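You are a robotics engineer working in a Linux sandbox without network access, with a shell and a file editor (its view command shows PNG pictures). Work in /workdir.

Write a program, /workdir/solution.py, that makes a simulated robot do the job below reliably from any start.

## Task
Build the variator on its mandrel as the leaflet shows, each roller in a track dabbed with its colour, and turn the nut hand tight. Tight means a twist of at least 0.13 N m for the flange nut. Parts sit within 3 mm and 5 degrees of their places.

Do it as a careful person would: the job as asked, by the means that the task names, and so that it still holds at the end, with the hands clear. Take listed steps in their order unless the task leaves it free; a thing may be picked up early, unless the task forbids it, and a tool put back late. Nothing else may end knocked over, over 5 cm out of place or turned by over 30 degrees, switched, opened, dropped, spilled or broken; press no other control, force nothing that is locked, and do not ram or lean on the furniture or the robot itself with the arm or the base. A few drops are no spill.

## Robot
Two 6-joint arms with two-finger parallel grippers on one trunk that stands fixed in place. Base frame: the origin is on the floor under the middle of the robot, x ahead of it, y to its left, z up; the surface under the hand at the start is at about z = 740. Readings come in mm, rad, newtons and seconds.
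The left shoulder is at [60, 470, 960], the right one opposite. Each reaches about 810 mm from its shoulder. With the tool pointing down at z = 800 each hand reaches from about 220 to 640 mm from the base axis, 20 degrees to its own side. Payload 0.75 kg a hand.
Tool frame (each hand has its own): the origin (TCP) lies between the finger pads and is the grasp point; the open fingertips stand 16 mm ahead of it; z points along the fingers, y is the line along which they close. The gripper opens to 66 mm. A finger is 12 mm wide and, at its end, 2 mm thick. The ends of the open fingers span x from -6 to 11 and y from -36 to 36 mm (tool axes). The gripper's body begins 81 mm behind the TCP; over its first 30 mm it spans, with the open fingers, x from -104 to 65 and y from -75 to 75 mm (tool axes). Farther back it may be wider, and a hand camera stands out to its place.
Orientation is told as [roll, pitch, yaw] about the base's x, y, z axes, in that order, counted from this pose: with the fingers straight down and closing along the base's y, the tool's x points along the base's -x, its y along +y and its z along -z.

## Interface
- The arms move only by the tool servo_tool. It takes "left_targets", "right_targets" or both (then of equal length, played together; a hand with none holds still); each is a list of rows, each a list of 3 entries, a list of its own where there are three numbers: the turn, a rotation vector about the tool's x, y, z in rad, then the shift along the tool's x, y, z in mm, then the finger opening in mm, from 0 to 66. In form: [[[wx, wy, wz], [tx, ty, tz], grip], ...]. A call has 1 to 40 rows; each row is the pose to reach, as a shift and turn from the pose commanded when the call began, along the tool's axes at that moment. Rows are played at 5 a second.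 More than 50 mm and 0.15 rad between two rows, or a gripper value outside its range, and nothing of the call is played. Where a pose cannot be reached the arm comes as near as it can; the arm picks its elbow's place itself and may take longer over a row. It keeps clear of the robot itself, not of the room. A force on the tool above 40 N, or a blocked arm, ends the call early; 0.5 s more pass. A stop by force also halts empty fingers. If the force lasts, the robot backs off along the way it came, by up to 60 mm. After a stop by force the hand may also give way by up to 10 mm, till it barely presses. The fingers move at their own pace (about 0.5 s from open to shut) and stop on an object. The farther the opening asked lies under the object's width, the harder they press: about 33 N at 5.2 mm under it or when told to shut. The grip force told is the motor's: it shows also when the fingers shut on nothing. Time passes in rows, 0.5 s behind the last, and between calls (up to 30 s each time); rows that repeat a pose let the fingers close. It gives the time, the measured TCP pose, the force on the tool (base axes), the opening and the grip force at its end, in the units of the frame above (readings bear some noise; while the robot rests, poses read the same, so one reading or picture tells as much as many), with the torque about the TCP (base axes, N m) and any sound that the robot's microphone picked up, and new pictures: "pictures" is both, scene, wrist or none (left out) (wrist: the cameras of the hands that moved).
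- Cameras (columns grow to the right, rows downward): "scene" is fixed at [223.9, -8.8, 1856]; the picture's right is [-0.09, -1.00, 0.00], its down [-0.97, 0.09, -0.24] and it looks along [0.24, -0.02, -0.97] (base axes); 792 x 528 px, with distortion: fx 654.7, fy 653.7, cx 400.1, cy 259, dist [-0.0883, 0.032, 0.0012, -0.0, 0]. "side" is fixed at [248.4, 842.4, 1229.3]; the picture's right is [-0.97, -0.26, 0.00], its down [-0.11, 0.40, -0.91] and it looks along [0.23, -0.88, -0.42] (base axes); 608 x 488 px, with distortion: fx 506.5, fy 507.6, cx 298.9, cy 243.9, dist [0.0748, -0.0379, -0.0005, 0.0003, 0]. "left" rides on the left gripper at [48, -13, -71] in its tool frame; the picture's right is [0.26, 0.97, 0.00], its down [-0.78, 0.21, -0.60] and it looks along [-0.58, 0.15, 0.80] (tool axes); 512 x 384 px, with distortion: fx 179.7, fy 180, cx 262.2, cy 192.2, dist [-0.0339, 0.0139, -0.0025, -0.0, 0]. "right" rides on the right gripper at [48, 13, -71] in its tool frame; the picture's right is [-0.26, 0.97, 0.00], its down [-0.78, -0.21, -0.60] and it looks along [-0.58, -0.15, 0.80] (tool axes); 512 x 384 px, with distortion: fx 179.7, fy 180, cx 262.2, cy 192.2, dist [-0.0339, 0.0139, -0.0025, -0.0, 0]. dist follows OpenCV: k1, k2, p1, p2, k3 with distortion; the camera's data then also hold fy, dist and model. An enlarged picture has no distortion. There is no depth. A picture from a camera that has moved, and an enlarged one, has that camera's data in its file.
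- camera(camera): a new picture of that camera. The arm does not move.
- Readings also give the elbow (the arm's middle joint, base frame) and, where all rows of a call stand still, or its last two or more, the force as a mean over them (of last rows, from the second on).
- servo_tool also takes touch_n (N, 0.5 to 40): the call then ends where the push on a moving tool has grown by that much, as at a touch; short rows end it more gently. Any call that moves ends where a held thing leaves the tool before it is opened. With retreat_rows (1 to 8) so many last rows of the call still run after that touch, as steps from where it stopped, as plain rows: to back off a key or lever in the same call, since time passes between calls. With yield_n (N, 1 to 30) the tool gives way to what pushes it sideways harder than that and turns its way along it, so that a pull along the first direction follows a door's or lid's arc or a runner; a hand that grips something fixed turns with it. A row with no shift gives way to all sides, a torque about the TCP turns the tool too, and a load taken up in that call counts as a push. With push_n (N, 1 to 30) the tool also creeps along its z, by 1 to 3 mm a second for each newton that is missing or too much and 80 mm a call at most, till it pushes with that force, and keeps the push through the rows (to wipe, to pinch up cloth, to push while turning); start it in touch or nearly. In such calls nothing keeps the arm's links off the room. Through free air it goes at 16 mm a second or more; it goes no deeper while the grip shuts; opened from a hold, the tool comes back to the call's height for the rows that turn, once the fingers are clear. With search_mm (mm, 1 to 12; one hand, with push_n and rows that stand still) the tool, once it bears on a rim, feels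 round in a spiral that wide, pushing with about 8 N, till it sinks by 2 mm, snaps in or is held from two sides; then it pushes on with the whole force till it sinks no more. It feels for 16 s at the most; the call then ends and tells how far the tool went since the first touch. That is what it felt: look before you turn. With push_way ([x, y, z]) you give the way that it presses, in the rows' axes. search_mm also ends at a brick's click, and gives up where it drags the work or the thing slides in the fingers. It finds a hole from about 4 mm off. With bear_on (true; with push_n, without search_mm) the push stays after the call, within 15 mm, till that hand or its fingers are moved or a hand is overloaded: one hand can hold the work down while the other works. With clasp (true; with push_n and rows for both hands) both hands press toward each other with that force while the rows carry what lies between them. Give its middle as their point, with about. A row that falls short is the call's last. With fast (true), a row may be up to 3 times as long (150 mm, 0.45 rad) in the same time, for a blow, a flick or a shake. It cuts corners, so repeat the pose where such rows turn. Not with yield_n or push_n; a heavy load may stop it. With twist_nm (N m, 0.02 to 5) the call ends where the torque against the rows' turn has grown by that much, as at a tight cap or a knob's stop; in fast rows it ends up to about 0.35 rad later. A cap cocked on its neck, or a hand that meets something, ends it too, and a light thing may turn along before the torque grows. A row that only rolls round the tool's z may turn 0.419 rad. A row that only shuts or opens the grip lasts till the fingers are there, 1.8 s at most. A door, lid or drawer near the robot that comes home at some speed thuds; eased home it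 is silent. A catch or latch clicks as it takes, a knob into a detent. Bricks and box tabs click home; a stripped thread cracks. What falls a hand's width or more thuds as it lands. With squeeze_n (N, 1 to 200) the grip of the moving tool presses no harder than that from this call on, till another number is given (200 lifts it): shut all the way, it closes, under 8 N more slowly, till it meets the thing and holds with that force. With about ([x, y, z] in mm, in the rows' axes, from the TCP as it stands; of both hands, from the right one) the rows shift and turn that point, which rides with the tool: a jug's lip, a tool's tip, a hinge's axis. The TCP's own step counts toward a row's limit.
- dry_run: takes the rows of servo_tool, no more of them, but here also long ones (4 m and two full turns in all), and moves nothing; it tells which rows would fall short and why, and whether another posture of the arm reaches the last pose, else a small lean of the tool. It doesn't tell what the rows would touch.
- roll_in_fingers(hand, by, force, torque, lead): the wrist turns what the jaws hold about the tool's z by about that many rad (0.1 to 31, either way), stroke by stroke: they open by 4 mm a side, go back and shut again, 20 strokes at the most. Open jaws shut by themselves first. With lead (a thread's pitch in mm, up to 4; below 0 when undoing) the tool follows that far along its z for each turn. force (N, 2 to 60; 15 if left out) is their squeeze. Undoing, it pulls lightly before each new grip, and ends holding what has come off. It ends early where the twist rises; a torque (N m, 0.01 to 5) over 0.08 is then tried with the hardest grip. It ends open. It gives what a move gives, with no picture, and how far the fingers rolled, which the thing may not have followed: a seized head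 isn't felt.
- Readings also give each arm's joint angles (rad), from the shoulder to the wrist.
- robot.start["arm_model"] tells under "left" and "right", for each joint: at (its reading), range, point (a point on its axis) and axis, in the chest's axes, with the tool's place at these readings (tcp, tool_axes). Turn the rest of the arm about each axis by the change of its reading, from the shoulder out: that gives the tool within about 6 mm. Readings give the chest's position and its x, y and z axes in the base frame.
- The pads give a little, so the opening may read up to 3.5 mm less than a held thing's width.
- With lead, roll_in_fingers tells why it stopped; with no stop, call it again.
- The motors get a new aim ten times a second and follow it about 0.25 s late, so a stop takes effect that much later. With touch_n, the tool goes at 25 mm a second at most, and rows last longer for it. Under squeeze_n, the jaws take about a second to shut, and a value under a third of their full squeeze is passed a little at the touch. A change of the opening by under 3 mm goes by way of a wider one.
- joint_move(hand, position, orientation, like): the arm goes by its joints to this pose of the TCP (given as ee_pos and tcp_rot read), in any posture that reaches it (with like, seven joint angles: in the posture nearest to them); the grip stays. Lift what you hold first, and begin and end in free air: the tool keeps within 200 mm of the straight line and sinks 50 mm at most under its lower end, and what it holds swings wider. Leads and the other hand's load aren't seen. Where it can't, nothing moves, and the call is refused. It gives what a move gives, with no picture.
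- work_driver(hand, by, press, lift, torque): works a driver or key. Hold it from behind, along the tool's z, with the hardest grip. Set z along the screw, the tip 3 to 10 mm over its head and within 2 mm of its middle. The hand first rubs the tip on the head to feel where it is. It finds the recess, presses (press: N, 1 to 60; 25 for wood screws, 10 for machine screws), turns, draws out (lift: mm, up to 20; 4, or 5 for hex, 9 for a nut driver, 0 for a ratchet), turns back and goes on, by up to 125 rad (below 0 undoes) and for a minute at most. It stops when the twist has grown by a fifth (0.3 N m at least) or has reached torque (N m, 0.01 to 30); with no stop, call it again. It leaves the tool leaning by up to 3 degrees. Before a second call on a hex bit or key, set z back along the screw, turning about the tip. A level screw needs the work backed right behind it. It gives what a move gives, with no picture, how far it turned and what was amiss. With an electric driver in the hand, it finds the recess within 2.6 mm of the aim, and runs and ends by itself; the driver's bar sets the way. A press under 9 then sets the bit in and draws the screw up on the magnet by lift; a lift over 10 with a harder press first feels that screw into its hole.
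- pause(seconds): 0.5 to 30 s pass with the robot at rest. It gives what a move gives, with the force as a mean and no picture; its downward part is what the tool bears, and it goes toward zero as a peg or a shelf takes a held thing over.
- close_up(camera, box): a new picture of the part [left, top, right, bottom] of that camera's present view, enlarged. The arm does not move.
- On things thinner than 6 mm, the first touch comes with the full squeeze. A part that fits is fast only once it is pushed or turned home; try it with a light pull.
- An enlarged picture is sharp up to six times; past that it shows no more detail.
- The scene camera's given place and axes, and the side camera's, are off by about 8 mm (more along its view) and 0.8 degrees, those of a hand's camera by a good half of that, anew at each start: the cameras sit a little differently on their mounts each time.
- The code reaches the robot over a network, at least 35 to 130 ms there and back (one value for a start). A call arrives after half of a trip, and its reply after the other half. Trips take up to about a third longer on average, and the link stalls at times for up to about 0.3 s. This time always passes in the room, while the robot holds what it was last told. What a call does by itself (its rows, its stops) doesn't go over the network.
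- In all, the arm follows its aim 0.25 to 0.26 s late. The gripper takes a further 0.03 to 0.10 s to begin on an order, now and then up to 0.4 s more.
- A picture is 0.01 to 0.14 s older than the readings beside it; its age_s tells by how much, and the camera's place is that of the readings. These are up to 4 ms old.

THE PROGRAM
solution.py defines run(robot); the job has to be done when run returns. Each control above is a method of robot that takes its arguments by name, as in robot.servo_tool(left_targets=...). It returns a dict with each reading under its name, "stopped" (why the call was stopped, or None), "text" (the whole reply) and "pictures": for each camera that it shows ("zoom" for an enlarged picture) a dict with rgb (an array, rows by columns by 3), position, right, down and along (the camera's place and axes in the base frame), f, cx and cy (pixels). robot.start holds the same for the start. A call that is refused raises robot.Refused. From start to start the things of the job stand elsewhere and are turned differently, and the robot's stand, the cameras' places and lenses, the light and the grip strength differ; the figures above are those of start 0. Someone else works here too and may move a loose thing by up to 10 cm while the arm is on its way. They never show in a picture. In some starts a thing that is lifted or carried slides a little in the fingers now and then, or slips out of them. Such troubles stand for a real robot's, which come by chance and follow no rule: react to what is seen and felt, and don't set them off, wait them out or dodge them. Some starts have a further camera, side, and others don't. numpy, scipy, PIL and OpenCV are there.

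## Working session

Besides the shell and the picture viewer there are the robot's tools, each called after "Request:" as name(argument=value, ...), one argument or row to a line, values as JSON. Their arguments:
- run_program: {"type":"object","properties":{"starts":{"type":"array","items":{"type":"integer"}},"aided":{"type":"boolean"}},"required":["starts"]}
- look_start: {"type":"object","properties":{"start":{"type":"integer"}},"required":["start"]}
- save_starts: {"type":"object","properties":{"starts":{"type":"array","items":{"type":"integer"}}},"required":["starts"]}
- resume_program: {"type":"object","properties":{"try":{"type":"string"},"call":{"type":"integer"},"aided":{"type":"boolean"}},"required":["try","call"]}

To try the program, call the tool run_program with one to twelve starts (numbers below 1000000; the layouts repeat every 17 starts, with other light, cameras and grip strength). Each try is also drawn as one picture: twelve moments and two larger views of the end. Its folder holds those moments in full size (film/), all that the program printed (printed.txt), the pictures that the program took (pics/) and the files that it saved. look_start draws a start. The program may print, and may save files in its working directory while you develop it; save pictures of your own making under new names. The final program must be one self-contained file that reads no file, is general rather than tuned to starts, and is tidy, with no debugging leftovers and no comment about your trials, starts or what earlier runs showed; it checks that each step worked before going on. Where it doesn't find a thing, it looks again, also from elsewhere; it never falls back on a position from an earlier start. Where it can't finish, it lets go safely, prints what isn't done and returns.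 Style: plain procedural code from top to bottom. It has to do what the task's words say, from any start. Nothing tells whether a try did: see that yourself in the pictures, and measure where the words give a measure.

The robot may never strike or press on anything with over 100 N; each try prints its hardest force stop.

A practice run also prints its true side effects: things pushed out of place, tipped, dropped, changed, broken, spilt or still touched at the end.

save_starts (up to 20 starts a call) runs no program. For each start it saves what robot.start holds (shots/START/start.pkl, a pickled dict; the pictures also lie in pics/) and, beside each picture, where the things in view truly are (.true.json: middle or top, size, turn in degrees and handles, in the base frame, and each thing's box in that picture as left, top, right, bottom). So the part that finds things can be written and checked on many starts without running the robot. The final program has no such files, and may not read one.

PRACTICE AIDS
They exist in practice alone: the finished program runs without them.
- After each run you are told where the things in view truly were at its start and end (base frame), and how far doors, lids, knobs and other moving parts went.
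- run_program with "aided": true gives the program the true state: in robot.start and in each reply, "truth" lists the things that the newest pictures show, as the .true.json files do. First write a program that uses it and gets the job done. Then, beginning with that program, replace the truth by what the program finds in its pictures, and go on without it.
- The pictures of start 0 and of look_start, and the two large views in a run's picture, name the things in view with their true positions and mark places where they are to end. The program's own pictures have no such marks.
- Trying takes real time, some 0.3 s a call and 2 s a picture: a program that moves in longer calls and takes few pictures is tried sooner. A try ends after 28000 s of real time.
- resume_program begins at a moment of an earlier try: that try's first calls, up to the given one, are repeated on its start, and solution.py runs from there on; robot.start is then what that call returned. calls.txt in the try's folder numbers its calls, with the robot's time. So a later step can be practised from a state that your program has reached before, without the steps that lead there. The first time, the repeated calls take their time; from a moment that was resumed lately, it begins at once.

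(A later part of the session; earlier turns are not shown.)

```bash
cd /workdir; ls; ls dev runs; wc -l dev/*.py *.py
```

```text
an1.py
an2.py
an3.py
an4.py
c1.py
dev
dv.py
lg.py
m1.py
m2.py
m3.py
m4.py
m5.py
m6.py
meas.py
mont.py
pics
plot.py
pul.pkl
pul2.pkl
runs
shots
show_truth.py
solution.py
start0
dev:
a_base.py
b_shape.py
c_fit.py
d_arm.py
e1.py
e2.py
e3.py
e4.py
e5.py
e6.py
e7.py
e8.py
e_parts.py
g1.py
lib0.py
z_log.py

runs:
002_start15
003_start15
004_start15
006_start1
006_start15
006_start2
006_start3
007_start15
008_start11
008_start13
009_start11
009_start13
010_start11
010_start13
010_start6
010_start7
011_start11
012_start11
   86 dev/a_base.py
   97 dev/b_shape.py
  172 dev/c_fit.py
   83 dev/d_arm.py
   18 dev/e1.py
   19 dev/e2.py
   20 dev/e3.py
   24 dev/e4.py
   31 dev/e5.py
   64 dev/e6.py
   17 dev/e7.py
   43 dev/e8.py
   49 dev/e_parts.py
   75 dev/g1.py
   84 dev/lib0.py
   31 dev/z_log.py
   27 an1.py
   13 an2.py
   37 an3.py
    6 an4.py
   23 c1.py
   26 dv.py
    8 lg.py
    5 m1.py
   38 m2.py
   13 m3.py
   22 m4.py
   38 m5.py
   11 m6.py
   68 meas.py
   13 mont.py
   18 plot.py
    9 show_truth.py
  243 solution.py
 1531 total
```

```bash
cd /workdir; cat dev/a_base.py dev/b_shape.py dev/c_fit.py
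```

```text
import numpy as np
import cv2
from scipy.spatial.transform import Rotation

cv2.setNumThreads(1)
UP = np.array([0.0, 0.0, 1.0])
DOWN = np.diag([-1.0, 1.0, -1.0])
TABLE = 740.0
HANDS = ("left", "right")
SHOULDER = {"left": np.array([60.0, 470.0, 960.0]), "right": np.array([60.0, -470.0, 960.0])}
SIGN = {"left": np.array([-1, 1, 1, -1, 1, -1]), "right": np.ones(6)}
UPPER, CRANK, FORE, HAND = 305.85, 0.19595, 300.0, 199.75
W = {}


def rz(a):
    c, s = np.cos(a), np.sin(a)
    o = 0 * c
    return np.moveaxis(np.array([[c, -s, o], [s, c, o], [o, o, o + 1]]), (0, 1), (-2, -1))


def ry(a):
    c, s = np.cos(a), np.sin(a)
    o = 0 * c
    return np.moveaxis(np.array([[c, o, s], [o, o + 1, o], [-s, o, c]]), (0, 1), (-2, -1))


def turn(v):
    return cv2.Rodrigues(np.array(v, float))[0]


def rotvec(R):
    return Rotation.from_matrix(R).as_rotvec()


def pose(p=(0, 0, 0), R=np.eye(3)):
    p, R = np.asarray(p, float), np.asarray(R, float)
    T = np.zeros(np.broadcast_shapes(p.shape[:-1], R.shape[:-2]) + (4, 4))
    T[..., :3, :3], T[..., :3, 3], T[..., 3, 3] = R, p, 1
    return T


def inv(T):
    R = np.swapaxes(T[..., :3, :3], -1, -2)
    return pose(-(R @ T[..., :3, 3:])[..., 0], R)


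def apply(T, X):
    return np.asarray(X, float) @ T[:3, :3].T + T[:3, 3]


def shifted(T, d):
    return pose(T[..., :3, 3] + d, T[..., :3, :3])


def unit(v):
    return v / (np.linalg.norm(v, axis=-1, keepdims=True) + 1e-12)


def wrap(a, period=2 * np.pi):
    return (a + period / 2) % period - period / 2


def tool_axes(yaw, tilt):
    """Fingers down, turned by yaw, their tips then swung by tilt away from the hand camera."""
    return rz(yaw) @ ry(-tilt) @ DOWN


def forward(h, q):
    A = rz(q[..., 0])
    B = A @ ry(q[..., 1] + q[..., 2])
    R = B @ rz(q[..., 3]) @ ry(q[..., 4]) @ rz(q[..., 5])
    p = SHOULDER[h] + UPPER * (A @ ry(q[..., 1] + CRANK))[..., 2] + FORE * B[..., 2] + HAND * R[..., 2]
    return pose(p, R)


def inverse(h, T):
    """Joint angles for tool poses; a pose out of reach gives a straight elbow."""
    w = T[..., :3, 3] - HAND * T[..., :3, 2] - SHOULDER[h]
    r = np.hypot(w[..., 0], w[..., 1])
    bend = np.arccos(np.clip((r * r + w[..., 2] ** 2 - UPPER ** 2 - FORE ** 2) / (2 * UPPER * FORE), -1, 1))
    q0 = np.arctan2(w[..., 1], w[..., 0])
    q1 = np.arctan2(r, w[..., 2]) - np.arctan2(FORE * np.sin(bend), UPPER + FORE * np.cos(bend)) - CRANK
    M = np.swapaxes(rz(q0) @ ry(q1 + bend + CRANK), -1, -2) @ T[..., :3, :3]
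    return np.stack([q0, q1, bend + CRANK, np.arctan2(M[..., 1, 2], M[..., 0, 2]),
                     np.arccos(np.clip(M[..., 2, 2], -1, 1)), np.arctan2(M[..., 2, 1], -M[..., 2, 0])], -1)


# ---------------------------------------------------------------- shapes

BLOCK_EDGES = np.array([(0, 1), (1, 2), (2, 3), (3, 0), (4, 5), (5, 6), (6, 7), (7, 4), (0, 4), (1, 5), (2, 6), (3, 7)])
BLOCK_FACES = np.array([(0, 1, 2), (4, 5, 6), (0, 1, 5), (1, 2, 6), (2, 3, 7), (3, 0, 4)])


def block(x0, x1, y0, y1, z0, z1, yaw=0.0):
    """The eight corners of a box, lower four first, turned about z."""
    return np.array([(x, y, z) for z in (z0, z1) for x, y in ((x0, y0), (x1, y0), (x1, y1), (x0, y1))], float) @ rz(yaw).T


def outline(points, closed=True):
    points = np.array(points, float)
    return [(points[k - 1], points[k]) for k in range(0 if closed else 1, len(points))]


def shape(tubes=(), blocks=(), circles=(), sides=(), lines=(), step=1.0):
    """A solid (tubes and convex blocks) with points along the edges that show in a picture.

    tubes: inner radius, outer radius, z0, z1[, x, y]; circles: radius, z[, x, y[, first and last angle]];
    sides: radius, z0, z1[, x, y] of round walls, whose outlines depend on the view; lines: pairs of points."""
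    X, D, S = [np.zeros((0, 3))], [np.zeros((0, 3))], [np.zeros((0, 4))]
    for c in circles:
        r, z, x, y, a0, a1 = tuple(c) + (0, 0, 0, 0, 0, 2 * np.pi)[len(c):]
        n = max(6, round((a1 - a0) * round(r) / step))
        a = a0 + (a1 - a0) * (np.arange(n) + 0.5) / n
        X.append(np.stack([x + r * np.cos(a), y + r * np.sin(a), z + 0 * a], 1))
        D.append(np.stack([-np.sin(a), np.cos(a), 0 * a], 1))
    for a, b in lines:
        a, b = np.array(a, float), np.array(b, float)
        n = max(1, round(round(np.linalg.norm(b - a)) / step))
        X.append(a + np.outer((np.arange(n) + 0.5) / n, b - a))
        D.append(np.tile(unit(b - a), (n, 1)))
    for s in sides:
        r, z0, z1, x, y = (tuple(s) + (0, 0))[:5]
        n = max(1, round(round(z1 - z0) / step))
        S += [[(x, y, z0 + (z1 - z0) * (k + 0.5) / n, r * sign) for k in range(n) for sign in (-1, 1)]]
    corners = np.array(blocks, float).reshape(-1, 8, 3)
    F = corners[:, BLOCK_FACES]
    normal = unit(np.cross(F[:, :, 1] - F[:, :, 0], F[:, :, 2] - F[:, :, 0]))
    normal *= np.sign(((F[:, :, 0] - corners.mean(1)[:, None]) * normal).sum(2))[..., None]
    tubes = np.array([(tuple(t) + (0, 0))[:6] for t in tubes], float).reshape(-1, 6)
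    a = np.arange(24) * np.pi / 12
    hull = np.vstack([corners.reshape(-1, 3)] + [np.stack([x + r * np.cos(a), y + r * np.sin(a), z + 0 * a], 1)
                                                 for _, r, z0, z1, x, y in tubes for z in (z0, z1)])
    middle = (hull.min(0) + hull.max(0)) / 2
    return dict(X=np.vstack(X), D=np.vstack(D), sides=np.vstack(S), tubes=tubes, normal=normal,
                offset=(normal * F[:, :, 0]).sum(2), hull=hull, middle=middle, step=step,
                radius=np.linalg.norm(hull - middle, axis=1).max())


def distance(m, X):
    """How far points lie outside a shape (below zero inside), in the shape's frame."""
    d = np.full(len(X), 1e3)
    for r0, r1, z0, z1, x, y in m["tubes"]:
        r = np.hypot(X[:, 0] - x, X[:, 1] - y)
        a = np.maximum(r - r1, r0 - r) if r0 else r - r1
        b = np.maximum(z0 - X[:, 2], X[:, 2] - z1)
        d = np.minimum(d, np.where((a > 0) & (b > 0), np.hypot(a, b), np.maximum(a, b)))
    for normal, offset in zip(m["normal"], m["offset"]):
        d = np.minimum(d, (normal @ X.T - offset[:, None]).max(0))
    return d


def hidden(m, X, eye, shrink=0.15):
    """Which points the shape hides from the eye, both given in the shape's frame."""
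    V = unit(eye - X) + 1e-9
    far = np.linalg.norm(eye - X, axis=1)
    out = np.zeros(len(X), bool)
    a = V[:, 0] ** 2 + V[:, 1] ** 2
    for r0, r1, z0, z1, x, y in m["tubes"]:
        px, py = X[:, 0] - x, X[:, 1] - y
        mid = -(px * V[:, 0] + py * V[:, 1]) / a
        miss = (px + mid * V[:, 0]) ** 2 + (py + mid * V[:, 1]) ** 2
        outer = np.sqrt(np.maximum((r1 - shrink) ** 2 - miss, 0) / a)
        inner = np.sqrt(np.maximum((r0 + shrink) ** 2 * (r0 > 0) - miss, 0) / a)
        ta, tb = (z0 + shrink - X[:, 2]) / V[:, 2], (z1 - shrink - X[:, 2]) / V[:, 2]
        t0 = np.maximum(np.maximum(np.minimum(ta, tb), mid - outer), 0)
        t1 = np.minimum(np.minimum(np.maximum(ta, tb), mid + outer), far)
        out |= (t1 > t0) & ((t0 < mid - inner) | (t1 > mid + inner))
    if len(m["normal"]):
        rate = m["normal"] @ V.T
        t = (m["offset"][..., None] - shrink - m["normal"] @ X.T) / rate
        t0 = np.where(rate < 0, t, 0).max(1).clip(0)
        out |= (np.minimum(np.where(rate > 0, t, 1e9).min(1), far) > t0).any(0)
    return out


def edge_points(m, eye):
    """All edge points of a shape with their directions, the outlines of its round walls included."""
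    s = m["sides"]
    v = eye[:2] - s[:, :2]
    a = np.arctan2(v[:, 1], v[:, 0]) + np.sign(s[:, 3]) * np.arccos(np.minimum(np.abs(s[:, 3]) / np.hypot(*v.T), 1))
    walls = s[:, :3] + np.abs(s[:, 3:]) * np.stack([np.cos(a), np.sin(a), 0 * a], 1)
    return np.vstack([m["X"], walls]), np.vstack([m["D"], np.tile(UP, (len(s), 1))])


# ---------------------------------------------------------------- fitting shapes to pictures

def make_view(picture, T):
    rgb = picture["rgb"]
    soft = cv2.GaussianBlur(rgb.astype(np.float32), (0, 0), 0.9)
    gx, gy = cv2.Sobel(soft, -1, 1, 0, scale=0.125), cv2.Sobel(soft, -1, 0, 1, scale=0.125)
    grain = np.median(np.sqrt((gx[::4, ::4] ** 2).sum(2))) + 0.15
    return dict(rgb=soft, gx=gx, gy=gy, grain=grain, T=T, f=picture["f"], c=np.array([picture["cx"], picture["cy"]]),
                size=np.array(rgb.shape[1::-1]), fingers=[])


def project(v, X):
    Y = apply(inv(v["T"]), X)
    return v["c"] + v["f"] * Y[..., :2] / np.maximum(Y[..., 2:], 1.0), Y[..., 2]


def ray(v, u):
    u = np.asarray(u, float)
    return unit(np.concatenate([(u - v["c"]) / v["f"], np.ones(u.shape[:-1] + (1,))], -1)) @ v["T"][:3, :3].T


def on_level(v, u, z):
    d = ray(v, u)
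    return v["T"][:3, 3] + d * (z - v["T"][2, 3]) / np.minimum(d[..., 2:], -1e-3)


def in_sight(v, X, others):
    """Which points lie in the picture and are hidden neither by the fingers nor by the other shapes."""
    u, depth = project(v, X)
    ok = (depth > 10) & (u > 3).all(1) & (u < v["size"] - 4).all(1)
    eye = v["T"][:3, 3]
    for m, T, shrink in v["fingers"] + [(m, T, 0.15) for m, T in others]:
        to_shape = inv(T)
        d, e = X[ok] - eye, apply(T, m["middle"]) - eye
        along = np.clip(d @ e / (d * d).sum(1), 0, 1)
        k = np.flatnonzero(ok)[np.linalg.norm(d * along[:, None] - e, axis=1) < m["radius"] - shrink]
        if len(k):
            ok[k] = ~hidden(m, apply(to_shape, X[k]), apply(to_shape, eye), shrink)
    return ok


def seen_edges(v, m, T, others=()):
    X, D = edge_points(m, apply(inv(T), v["T"][:3, 3]))
    ok = in_sight(v, apply(T, X), [(m, T)] + list(others))
    return X[ok], D[ok]


def edge_lines(v, X, D):
    """Where edge points fall in the picture, and the normals of their edges there."""
    u, depth = project(v, X)
    t = unit(project(v, X + 0.1 * D)[0] - u)
    return u, np.stack([-t[:, 1], t[:, 0]], 1), depth


def sample(image, u):
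    u = u.astype(np.float32)
    return cv2.remap(image, u[..., 0], u[..., 1], cv2.INTER_LINEAR, borderMode=cv2.BORDER_REPLICATE)


def match_edges(v, u, n, sigma):
    """For each edge point, the likeliest edge of the picture along its normal: its offset and its weight."""
    reach = int(2.5 * sigma + 2)
    s = np.arange(-reach, reach + 1.0)
    at = u[:, None] + s[:, None] * n[:, None]
    gx, gy = sample(v["gx"], at), sample(v["gy"], at)
    nx, ny = n[:, :1, None], n[:, 1:, None]
    g = np.linalg.norm(gx * nx + gy * ny, axis=2)
    astray = np.linalg.norm(gy * nx - gx * ny, axis=2)
    a, b, c = g[:, :-2], g[:, 1:-1], g[:, 2:]
    peak = (b >= a) & (b > c) & (astray[:, 1:-1] < 0.6 * b)
    offset = s[1:-1] + np.clip(0.5 * (a - c) / np.minimum(a - 2 * b + c, -1e-6), -0.5, 0.5)
    weight = peak * b * b / (b * b + (5 * v["grain"]) ** 2) * np.exp(-0.5 * (offset / sigma) ** 2)
    k = np.arange(len(u)), weight.argmax(1)
    return offset[k], weight[k]


def edge_jacobian(v, X, u, n, depth, pivot):
    """How the edges move along their normals when the shape shifts or turns about the pivot."""
    w = (u - v["c"]) / v["f"]
    g = np.column_stack([n, -(n * w).sum(1)]) * (v["f"] / depth)[:, None] @ v["T"][:3, :3].T
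    return np.hstack([g, np.cross(X - pivot, g)])


def nudge(T, d, pivot):
    R = turn(d[3:])
    return pose(pivot + d[:3] + R @ (T[:3, 3] - pivot), R @ T[:3, :3])


def spread(xy, z, tilt, yaw):
    """The weights of a belief about a pose, from its spreads in mm and degrees."""
    return np.diag(1 / np.r_[xy, xy, z, np.radians([tilt, tilt, yaw])] ** 2)


def fit(views, m, T, belief, others=(), sigmas=(4, 2.5, 1.6, 1.1, 1.0), expected=None):
    """Moves a shape till its edges lie on those of the pictures.

    Gives the pose, the share of its edges that were found, how many were in sight, and the weights of the result."""
    expected = T if expected is None else expected
    score, count, H = 0.0, 0, np.zeros((6, 6))
    for k, sigma in enumerate(sigmas):
        if k % 2 == 0:
            seen = [seen_edges(v, m, T, others) for v in views]
        count = sum(len(X) for X, _ in seen)
        if count < 8:
            return T, 0.0, count, H
        for _ in range(2):
            pivot = apply(T, m["middle"])
            H, b, score = np.zeros((6, 6)), np.zeros(6), 0.0
            for v, (X, D) in zip(views, seen):
                if len(X):
                    X = apply(T, X)
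                    u, n, depth = edge_lines(v, X, D @ T[:3, :3].T)
                    offset, weight = match_edges(v, u, n, sigma)
                    J = edge_jacobian(v, X, u, n, depth, pivot)
                    score += weight.sum() / count
                    weight = weight * min(1, 60 / len(X)) / (0.25 * sigma ** 2 + (0.06 * v["f"] / depth) ** 2)
                    H += J.T * weight @ J
                    b += J.T * weight @ offset
            back = np.r_[apply(expected, m["middle"]) - pivot, cv2.Rodrigues(expected[:3, :3] @ T[:3, :3].T)[0][:, 0]]
            T = nudge(T, np.linalg.solve(H + belief, b + belief @ back), pivot)
    return T, score, count, H


def edge_maps(v, shrink):
    """How strongly the picture, made smaller, shows an edge near each pixel, for each of eight directions."""
    if ("maps", shrink) not in v:
        small = cv2.resize(v["rgb"], None, fx=1 / shrink, fy=1 / shrink, interpolation=cv2.INTER_AREA)
        gx, gy = cv2.Sobel(small, -1, 1, 0, scale=0.125), cv2.Sobel(small, -1, 0, 1, scale=0.125)
        xx, yy, xy = (gx * gx).sum(2), (gy * gy).sum(2), (gx * gy).sum(2)
        power = xx + yy + 1e-6
        floor = (5 * v["grain"] * np.sqrt(shrink)) ** 2
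        strength = power / (power + floor + 0.35 * cv2.dilate(power, np.ones((5, 5))))
        maps = []
        for a in np.arange(8) * np.pi / 4:
            agree = np.maximum(((xx - yy) * np.float32(np.cos(a)) + 2 * xy * np.float32(np.sin(a))) / power, 0)
            near = cv2.GaussianBlur(strength * agree ** 2, (0, 0), 0.7)
            maps.append(near - 0.6 * cv2.blur(near, (9, 9)))
        v["maps", shrink] = np.array(maps)
    return v["maps", shrink]


def search(v, m, guesses, reach, others=(), shrink=2, most=120):
    """Slides each guessed pose up to reach mm across the picture; gives (score, pose), best first."""
    found = []
    maps = edge_maps(v, shrink)
    for T in guesses:
        X, D = seen_edges(v, m, T, others)
        if len(X) < 8:
            continue
        k = np.linspace(0, len(X) - 1, min(most, len(X))).astype(int)
        u, n, depth = edge_lines(v, apply(T, X[k]), D[k] @ T[:3, :3].T)
        r = int(min(reach * v["f"] / np.median(depth) / shrink, 90)) + 1
        if ("padded", shrink, r) not in v:
            v["padded", shrink, r] = np.pad(maps, ((0, 0), (r + 1, r + 1), (r + 1, r + 1)))
        padded = v["padded", shrink, r]
        total = np.zeros((2 * r + 1, 2 * r + 1), np.float32)
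        way = np.round(np.arctan2(n[:, 1], n[:, 0]) * 8 / np.pi).astype(int) % 8
        for w, (x, y) in zip(way, np.round((u + 0.5) / shrink - 0.5).astype(int) + 1):
            total += padded[w, y:y + 2 * r + 1, x:x + 2 * r + 1]
        y, x = np.unravel_index(total.argmax(), total.shape)
        middle = apply(T, m["middle"])
        to = project(v, middle)[0] + np.array([x - r, y - r]) * shrink
        found.append((total[y, x] / len(k), shifted(T, slide(v, middle, to))))
    return sorted(found, key=lambda f: -f[0])


def slide(v, X, u):
    """The shift that brings a point to a pixel: level where the view is steep enough, else across the view."""
    d, eye = ray(v, u), v["T"][:3, 3]
    return (on_level(v, u, X[2]) if d[2] < -0.35 else eye + d * np.linalg.norm(X - eye)) - X
```

```bash
cd /workdir; cat dev/d_arm.py dev/e_parts.py dev/z_log.py dv.py c1.py lg.py
```

```text
# ---------------------------------------------------------------- moving the arms

ARM = {h: dict(slack=np.zeros((2, 6)), way=np.ones(6, int), grip=66.0) for h in HANDS}
JOINT_STEP = np.array([0.1, 0.09, 0.11, 0.14, 0.14, 0.14])
STILL = np.array([2e-4, 2e-4, 3e-4, 1e-3, 1e-3, 2e-3])


def take_in(reply):
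    for h in HANDS:
        if h + "_ee_pos" in reply:
            R = Rotation.from_euler("xyz", reply[h + "_tcp_rot"]).as_matrix() @ DOWN
            ARM[h].update(q=inverse(h, pose(reply[h + "_ee_pos"], R)), width=reply[h + "_width"])
    return reply


def lag(h, q, way):
    """How far each joint's aim has to lead it, against friction, when it turns the given way (1 up, 0 down)."""
    load = (0.9 * UPPER * np.sin(q[1] + CRANK) + 0.5 * FORE * np.sin(q[1] + q[2])) / 400
    usual = np.array([[-0.005, -0.006 - 0.036 * load, -0.013, -0.001, -0.002, -0.004],
                      [0.005, -0.002 - 0.004 * load, -0.005, 0.001, 0.002, 0.004]])
    return (usual + ARM[h]["slack"])[way, np.arange(6)]


def steps_between(h, q0, q1, stride):
    T0, T1 = forward(h, np.array([q0, q1]))
    swing = np.arccos(np.clip((np.trace(T0[:3, :3].T @ T1[:3, :3]) - 1) / 2, -1, 1))
    return int(np.ceil(max(1e-6, np.linalg.norm(T1[:3, 3] - T0[:3, 3]) / stride, swing / 0.14, (np.abs(q1 - q0) / JOINT_STEP).max())))


def play(h, aims, grips=None, **options):
    """Sends joint aims as rows of the servo; steps that are too long are split."""
    arm = ARM[h]
    rows, last = [], arm["aim"]
    todo = list(zip(aims, [arm["grip"]] * len(aims) if grips is None else grips))
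    while todo:
        q, grip = todo[0]
        if steps_between(h, last, q, 48) > 1:
            todo.insert(0, ((last + q) / 2, grip))
        else:
            rows.append(todo.pop(0))
            last = q
    for k in range(0, len(rows), 40):
        part = rows[k:k + 40]
        steps = inv(forward(h, arm["aim"])) @ forward(h, np.array([q for q, _ in part]))
        targets = [[rotvec(D[:3, :3]).tolist(), D[:3, 3].tolist(), float(grip)] for D, (_, grip) in zip(steps, part)]
        reply = take_in(W["robot"].servo_tool(**{h + "_targets": targets}, **options))
        arm["aim"], arm["grip"] = part[-1]
        if reply["stopped"]:
            arm["aim"] = arm["q"]
            break
    return reply


def follow(h, path, stride=40, learn=True, **options):
    """Leads the joints through a path of readings, and learns their friction from where they come to rest."""
    arm = ARM[h]
    aims, last, lead = [], arm["q"], arm["aim"] - arm["q"]
    driven = np.zeros(6, bool)
    for q in path:
        moving = np.abs(q - last) > STILL
        driven |= moving
        arm["way"] = np.where(moving, q > last, arm["way"])
        n = steps_between(h, last, q, stride)
        for k in range(1, n + 1):
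            at = last + (q - last) * moving * k / n
            lead = np.where(moving, lag(h, at, arm["way"]), lead)
            aims.append(at + lead)
        last = at
    reply = play(h, aims + aims[-1:], **options)
    if learn and not reply["stopped"]:
        arm["slack"][arm["way"], np.arange(6)] += 0.7 * driven * np.clip(last - arm["q"], -0.01, 0.01)
    return reply


def wake(h):
    """A joint move to where the arm stands, after which its aim is known."""
    q = ARM[h]["q"]
    T = forward(h, q)
    take_in(W["robot"].joint_move(hand=h, position=T[:3, 3].tolist(), like=np.insert(q * SIGN[h], 2, 0).tolist(),
                                  orientation=Rotation.from_matrix(T[:3, :3] @ DOWN).as_euler("xyz").tolist()))
    ARM[h]["aim"] = q


# ---------------------------------------------------------------- the parts, in mm, each standing on its origin

THIRD = 2 * np.pi / 3
TRACKS = np.pi / 6 + np.arange(6) * np.pi / 3
DAB = np.array([45.96, 0.0, 25.15])


def mandrel_shape():
    base = block(-75, 75, -65, 65, 0, 12.46)
    return shape(tubes=[(0, 59.16, 45.46, 47.89), (0, 48, 24, 46), (0, 40, 47, 51), (0, 22, 47, 54.5), (0, 7, 50, 121.5), (0, 5.6, 120, 137.3)],
                 blocks=[base], lines=base[BLOCK_EDGES], circles=[(59.16, 47.89), (59.16, 45.46), (7, 58.3)],
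                 sides=[(7, 59, 120), (5.87, 124, 135)], step=2)


def pulley_shape():
    blocks = [block(42.6, 52.9, -1.9, 1.9, 15, 45.3, k * THIRD) for k in range(3)]
    lines = [e for b in blocks for e in b[BLOCK_EDGES[[4, 5, 6, 7, 8, 11]]]]
    a = np.arange(12) * np.pi / 6
    dab = DAB + 4.68 * np.stack([0.736 * np.cos(a), np.sin(a), 0.677 * np.cos(a)], 1)
    for yaw in TRACKS:
        walls = [block(18.2, 49, 7.7 * s, 9.9 * s, 8, 22.2, yaw) for s in (-1, 1)]
        stop = block(16.2, 20.4, -7.5, 7.5, 8, 22.2, yaw)
        ramp = block(34.2, 51.9, -7.5, 7.5, 8, 14.0, yaw)
        ramp[[5, 6], 2] = 30.3
        blocks += walls + [stop, ramp]
        lines += outline(dab @ rz(yaw).T) + list(stop[BLOCK_EDGES[[5]]]) + list(ramp[BLOCK_EDGES[[4, 5, 6]]])
        lines += [e for b in walls for e in b[BLOCK_EDGES[[4, 6]]]]
    return shape(tubes=[(52.1, 55.4, 12, 36.26), (40, 59, 11, 13.7), (12.35, 16.45, 0, 33.3), (16, 40, 6, 13.7)], blocks=blocks, lines=lines,
                 circles=[(52.1, 36.26), (55.4, 36.26), (59, 11), (59, 13.7), (55.4, 13.7), (12.35, 33.3), (16.45, 33.3)],
                 sides=[(55.4, 14, 36), (16.45, 22, 33)], step=2)


def plate_shape():
    gap = np.arcsin(6.66 / 50)
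    a = np.linspace(gap, THIRD - gap, 7)
    outer = 50 * np.stack([np.cos(a), np.sin(a)], 1)
    inner = np.vstack([[36, 6.66], 0.72 * outer[1:-1], rz(THIRD)[:2, :2] @ [36, -6.66]])
    blocks, lines, circles = [], [], [(14.92, 18), (14.92, 10.24), (8.08, 18)]
    for k in range(3):
        R = rz(k * THIRD).T
        blocks += [np.array([(*u, z) for z in (0, 2.5) for u in (inner[i], outer[i], outer[i + 1], inner[i + 1])]) @ R for i in range(6)]
        for z in (0.1, 2.5):
            lines += outline(np.array([(49.55, 6.66, z), (38.87, 6.66, z), (38.87, -6.66, z), (49.55, -6.66, z)]) @ R, False)
            circles.append((50, z, 0, 0, k * THIRD + gap, (k + 1) * THIRD - gap))
    rims = [(49.6, 50, 0, 0)][:0]
    return shape(tubes=[(7.3, 14.92, 10, 18), (28, 38.87, 0, 2.5), (20, 29, 2, 5), (14, 22, 4, 7.5), (12, 17, 7, 9.5)] + rims,
                 blocks=blocks, lines=lines, circles=circles, sides=[(14.92, 10.5, 17.5)], step=1.5)


import pickle, time


class Logged:
    def __init__(self, robot):
        self.robot, self.start, self.Refused, self.n, self.calls, self.label = robot, robot.start, robot.Refused, 0, 0, ''
        self.keep('start', {}, robot.start)

    def keep(self, tag, kw, r):
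        d = {k: v for k, v in r.items() if k not in ('pictures',)}
        d['pictures'] = {c: {k: v for k, v in p.items() if k != 'rgb'} for c, p in r.get('pictures', {}).items()}
        d.update(tag=tag, args=kw, label=self.label, files={}, call=self.calls, cpu=time.process_time(), wall=time.time())
        if 'camera' in kw: d['cam'] = kw['camera']
        for c, p in r.get('pictures', {}).items():
            self.n += 1
            d['files'][c] = f = 'v%03d_%s.png' % (self.n, c)
            cv2.imwrite(f, p['rgb'][..., ::-1], [cv2.IMWRITE_PNG_COMPRESSION, 1])
        pickle.dump(d, open('log.pkl', 'ab'))

    def note(self, tag, **kw):
        pickle.dump(dict(tag=tag, files={}, label=self.label, call=self.calls, n=self.n, **kw), open('log.pkl', 'ab'))

    def __getattr__(self, name):
        def call(**kw):
            r = getattr(self.robot, name)(**kw)
            self.calls += 1
            self.keep(name, kw, r)
            return r
        return call
import sys,glob,pickle
import numpy as np,cv2
from lg import load_log
from mont import mont
np.set_printoptions(linewidth=200,suppress=True,precision=2)
for f in ('a_base','b_shape','c_fit'): exec(open(f'/workdir/dev/{f}.py').read())
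def camT(p):
    u,_,vt=np.linalg.svd(np.stack([p['right'],p['down'],p['along']],1)); return pose(p['position'],u@vt)
def loadview(run,n):
    for d in load_log(run):
        for c,f in d['files'].items():
            if int(f[1:4])==n:
                p=dict(d['pictures'][c]); im=cv2.imread(f'{run}/{f}')[...,::-1]
                if 'dist' in p:
                    K=np.array([[p['f'],0,p['cx']],[0,p['fy'],p['cy']],[0,0,1]]); K2=K.copy(); K2[1,1]=p['f']
                    im=cv2.undistort(im,K,p['dist'],None,K2)
                p['rgb']=im; v=make_view(p,camT(p)); v['raw']=im; v['name']=f'{run[-2:]}/{n}'; v['cam']=d.get('cam',c); return v
def draw(v,items,scale=1,others=()):
    im=cv2.resize(np.ascontiguousarray(v['raw'][...,::-1]),None,fx=scale,fy=scale,interpolation=cv2.INTER_CUBIC)
    for m,T in items:
        X,D=seen_edges(v,m,T,others)
        if len(X)==0: continue
        u,n,_=edge_lines(v,apply(T,X),D@T[:3,:3].T); o,w=match_edges(v,u,n,1.0)
        for p,ww in zip(u,w): cv2.circle(im,tuple((((p+0.5)*scale-0.5)*16).astype(int)),14,(0,255,0) if ww>0.4 else (255,0,255),-1,cv2.LINE_AA,4)
    cv2.putText(im,v.get('name',''),(3,14),0,0.5,(0,0,255),1)
    return im
from dv import *
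exec(open('dev/e_parts.py').read())
SH=dict(mandrel=mandrel_shape(),face=pulley_shape(),ramp=plate_shape())
def fingers(w,Th):
    bl=[]
    for s in (-1,1):
        b=np.array([(x*(5.5+0.3*d)+1.5,s*(w/2+y),16-d) for d,ys in ((0,(0,2)),(70,(6.6,34))) for x,y in ((-1,ys[0]),(1,ys[0]),(1,ys[1]),(-1,ys[1]))]); bl.append(b)
    return [(shape(blocks=bl),Th,-4)]
out={}
for r in sys.argv[1:]:
    run='runs/'+r; L=load_log(run); truth={t['name']:t for t in L[0]['truth']}
    MT={h:inv(pose(L[0][h+'_ee_pos'],Rotation.from_euler('xyz',L[0][h+'_tcp_rot']).as_matrix()@DOWN))@camT(L[0]['pictures'][h]) for h in HANDS}
    res=[]
    for i,d in enumerate(L):
        if d['tag']=='close_up' and d['label'].split()[0] in SH:
            name,h=d['label'].split()[:2]; t=[t for k,t in truth.items() if name in k][0]; m=SH[name]
            p=dict(d['pictures']['zoom']); p['rgb']=cv2.imread(run+'/'+d['files']['zoom'])[...,::-1]; v=make_view(p,camT(p)); Th=v['T']@inv(MT[h]); v['fingers']=fingers(66,Th)
            T0=shifted(pose(t['centre'],rz(np.radians(t['yaw']))),[0,0,-t['size'][2]/2]); dd=T0[:3,3]-v['T'][:3,3]
            tl=[np.eye(3)] if t['tilt']==0 else [turn(np.radians(t['tilt'])*np.array([np.cos(a),np.sin(a),0])) for a in np.arange(8)*np.pi/4]
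            G=[pose(T0[:3,3]+dd*s,R@T0[:3,:3]) for s in (-0.06,0,0.06) for R in tl]
            best=max((fit([v],m,T,spread(10,10,4,5),sigmas=(7,5,4,3,2,1.5,1,1)) for s,T in search(v,m,G,35,shrink=4)[:3]),key=lambda f:f[1])
            g=L[i-1]; res.append(dict(name=name,h=h,label=d['label'],q=inverse(h,Th),qj=np.delete(L[i-2][h+'_joint angles'],2)*SIGN[h],qr=g['q'],aim=g['aim'],way=g['way'],obj=inv(v['T'])@best[0],score=best[1],H=best[3],cam=v['T'],T0=T0,mount=MT[h],file=d['files']['zoom'],mid=m['middle']))
    pickle.dump(res,open(run+'/fits.pkl','wb')); print(r,np.array([x['score'] for x in res]).round(2))
import pickle,glob,sys
def load_log(d):
    f = open(d + '/log.pkl', 'rb'); L = []
    while True:
        try: L.append(pickle.load(f))
        except EOFError: return L
if __name__=='__main__':
    print(' '.join(f"{f[1:4]}:{d.get('label',c)}" for d in load_log(sys.argv[1]) for c,f in d['files'].items() if c=='zoom'))
```

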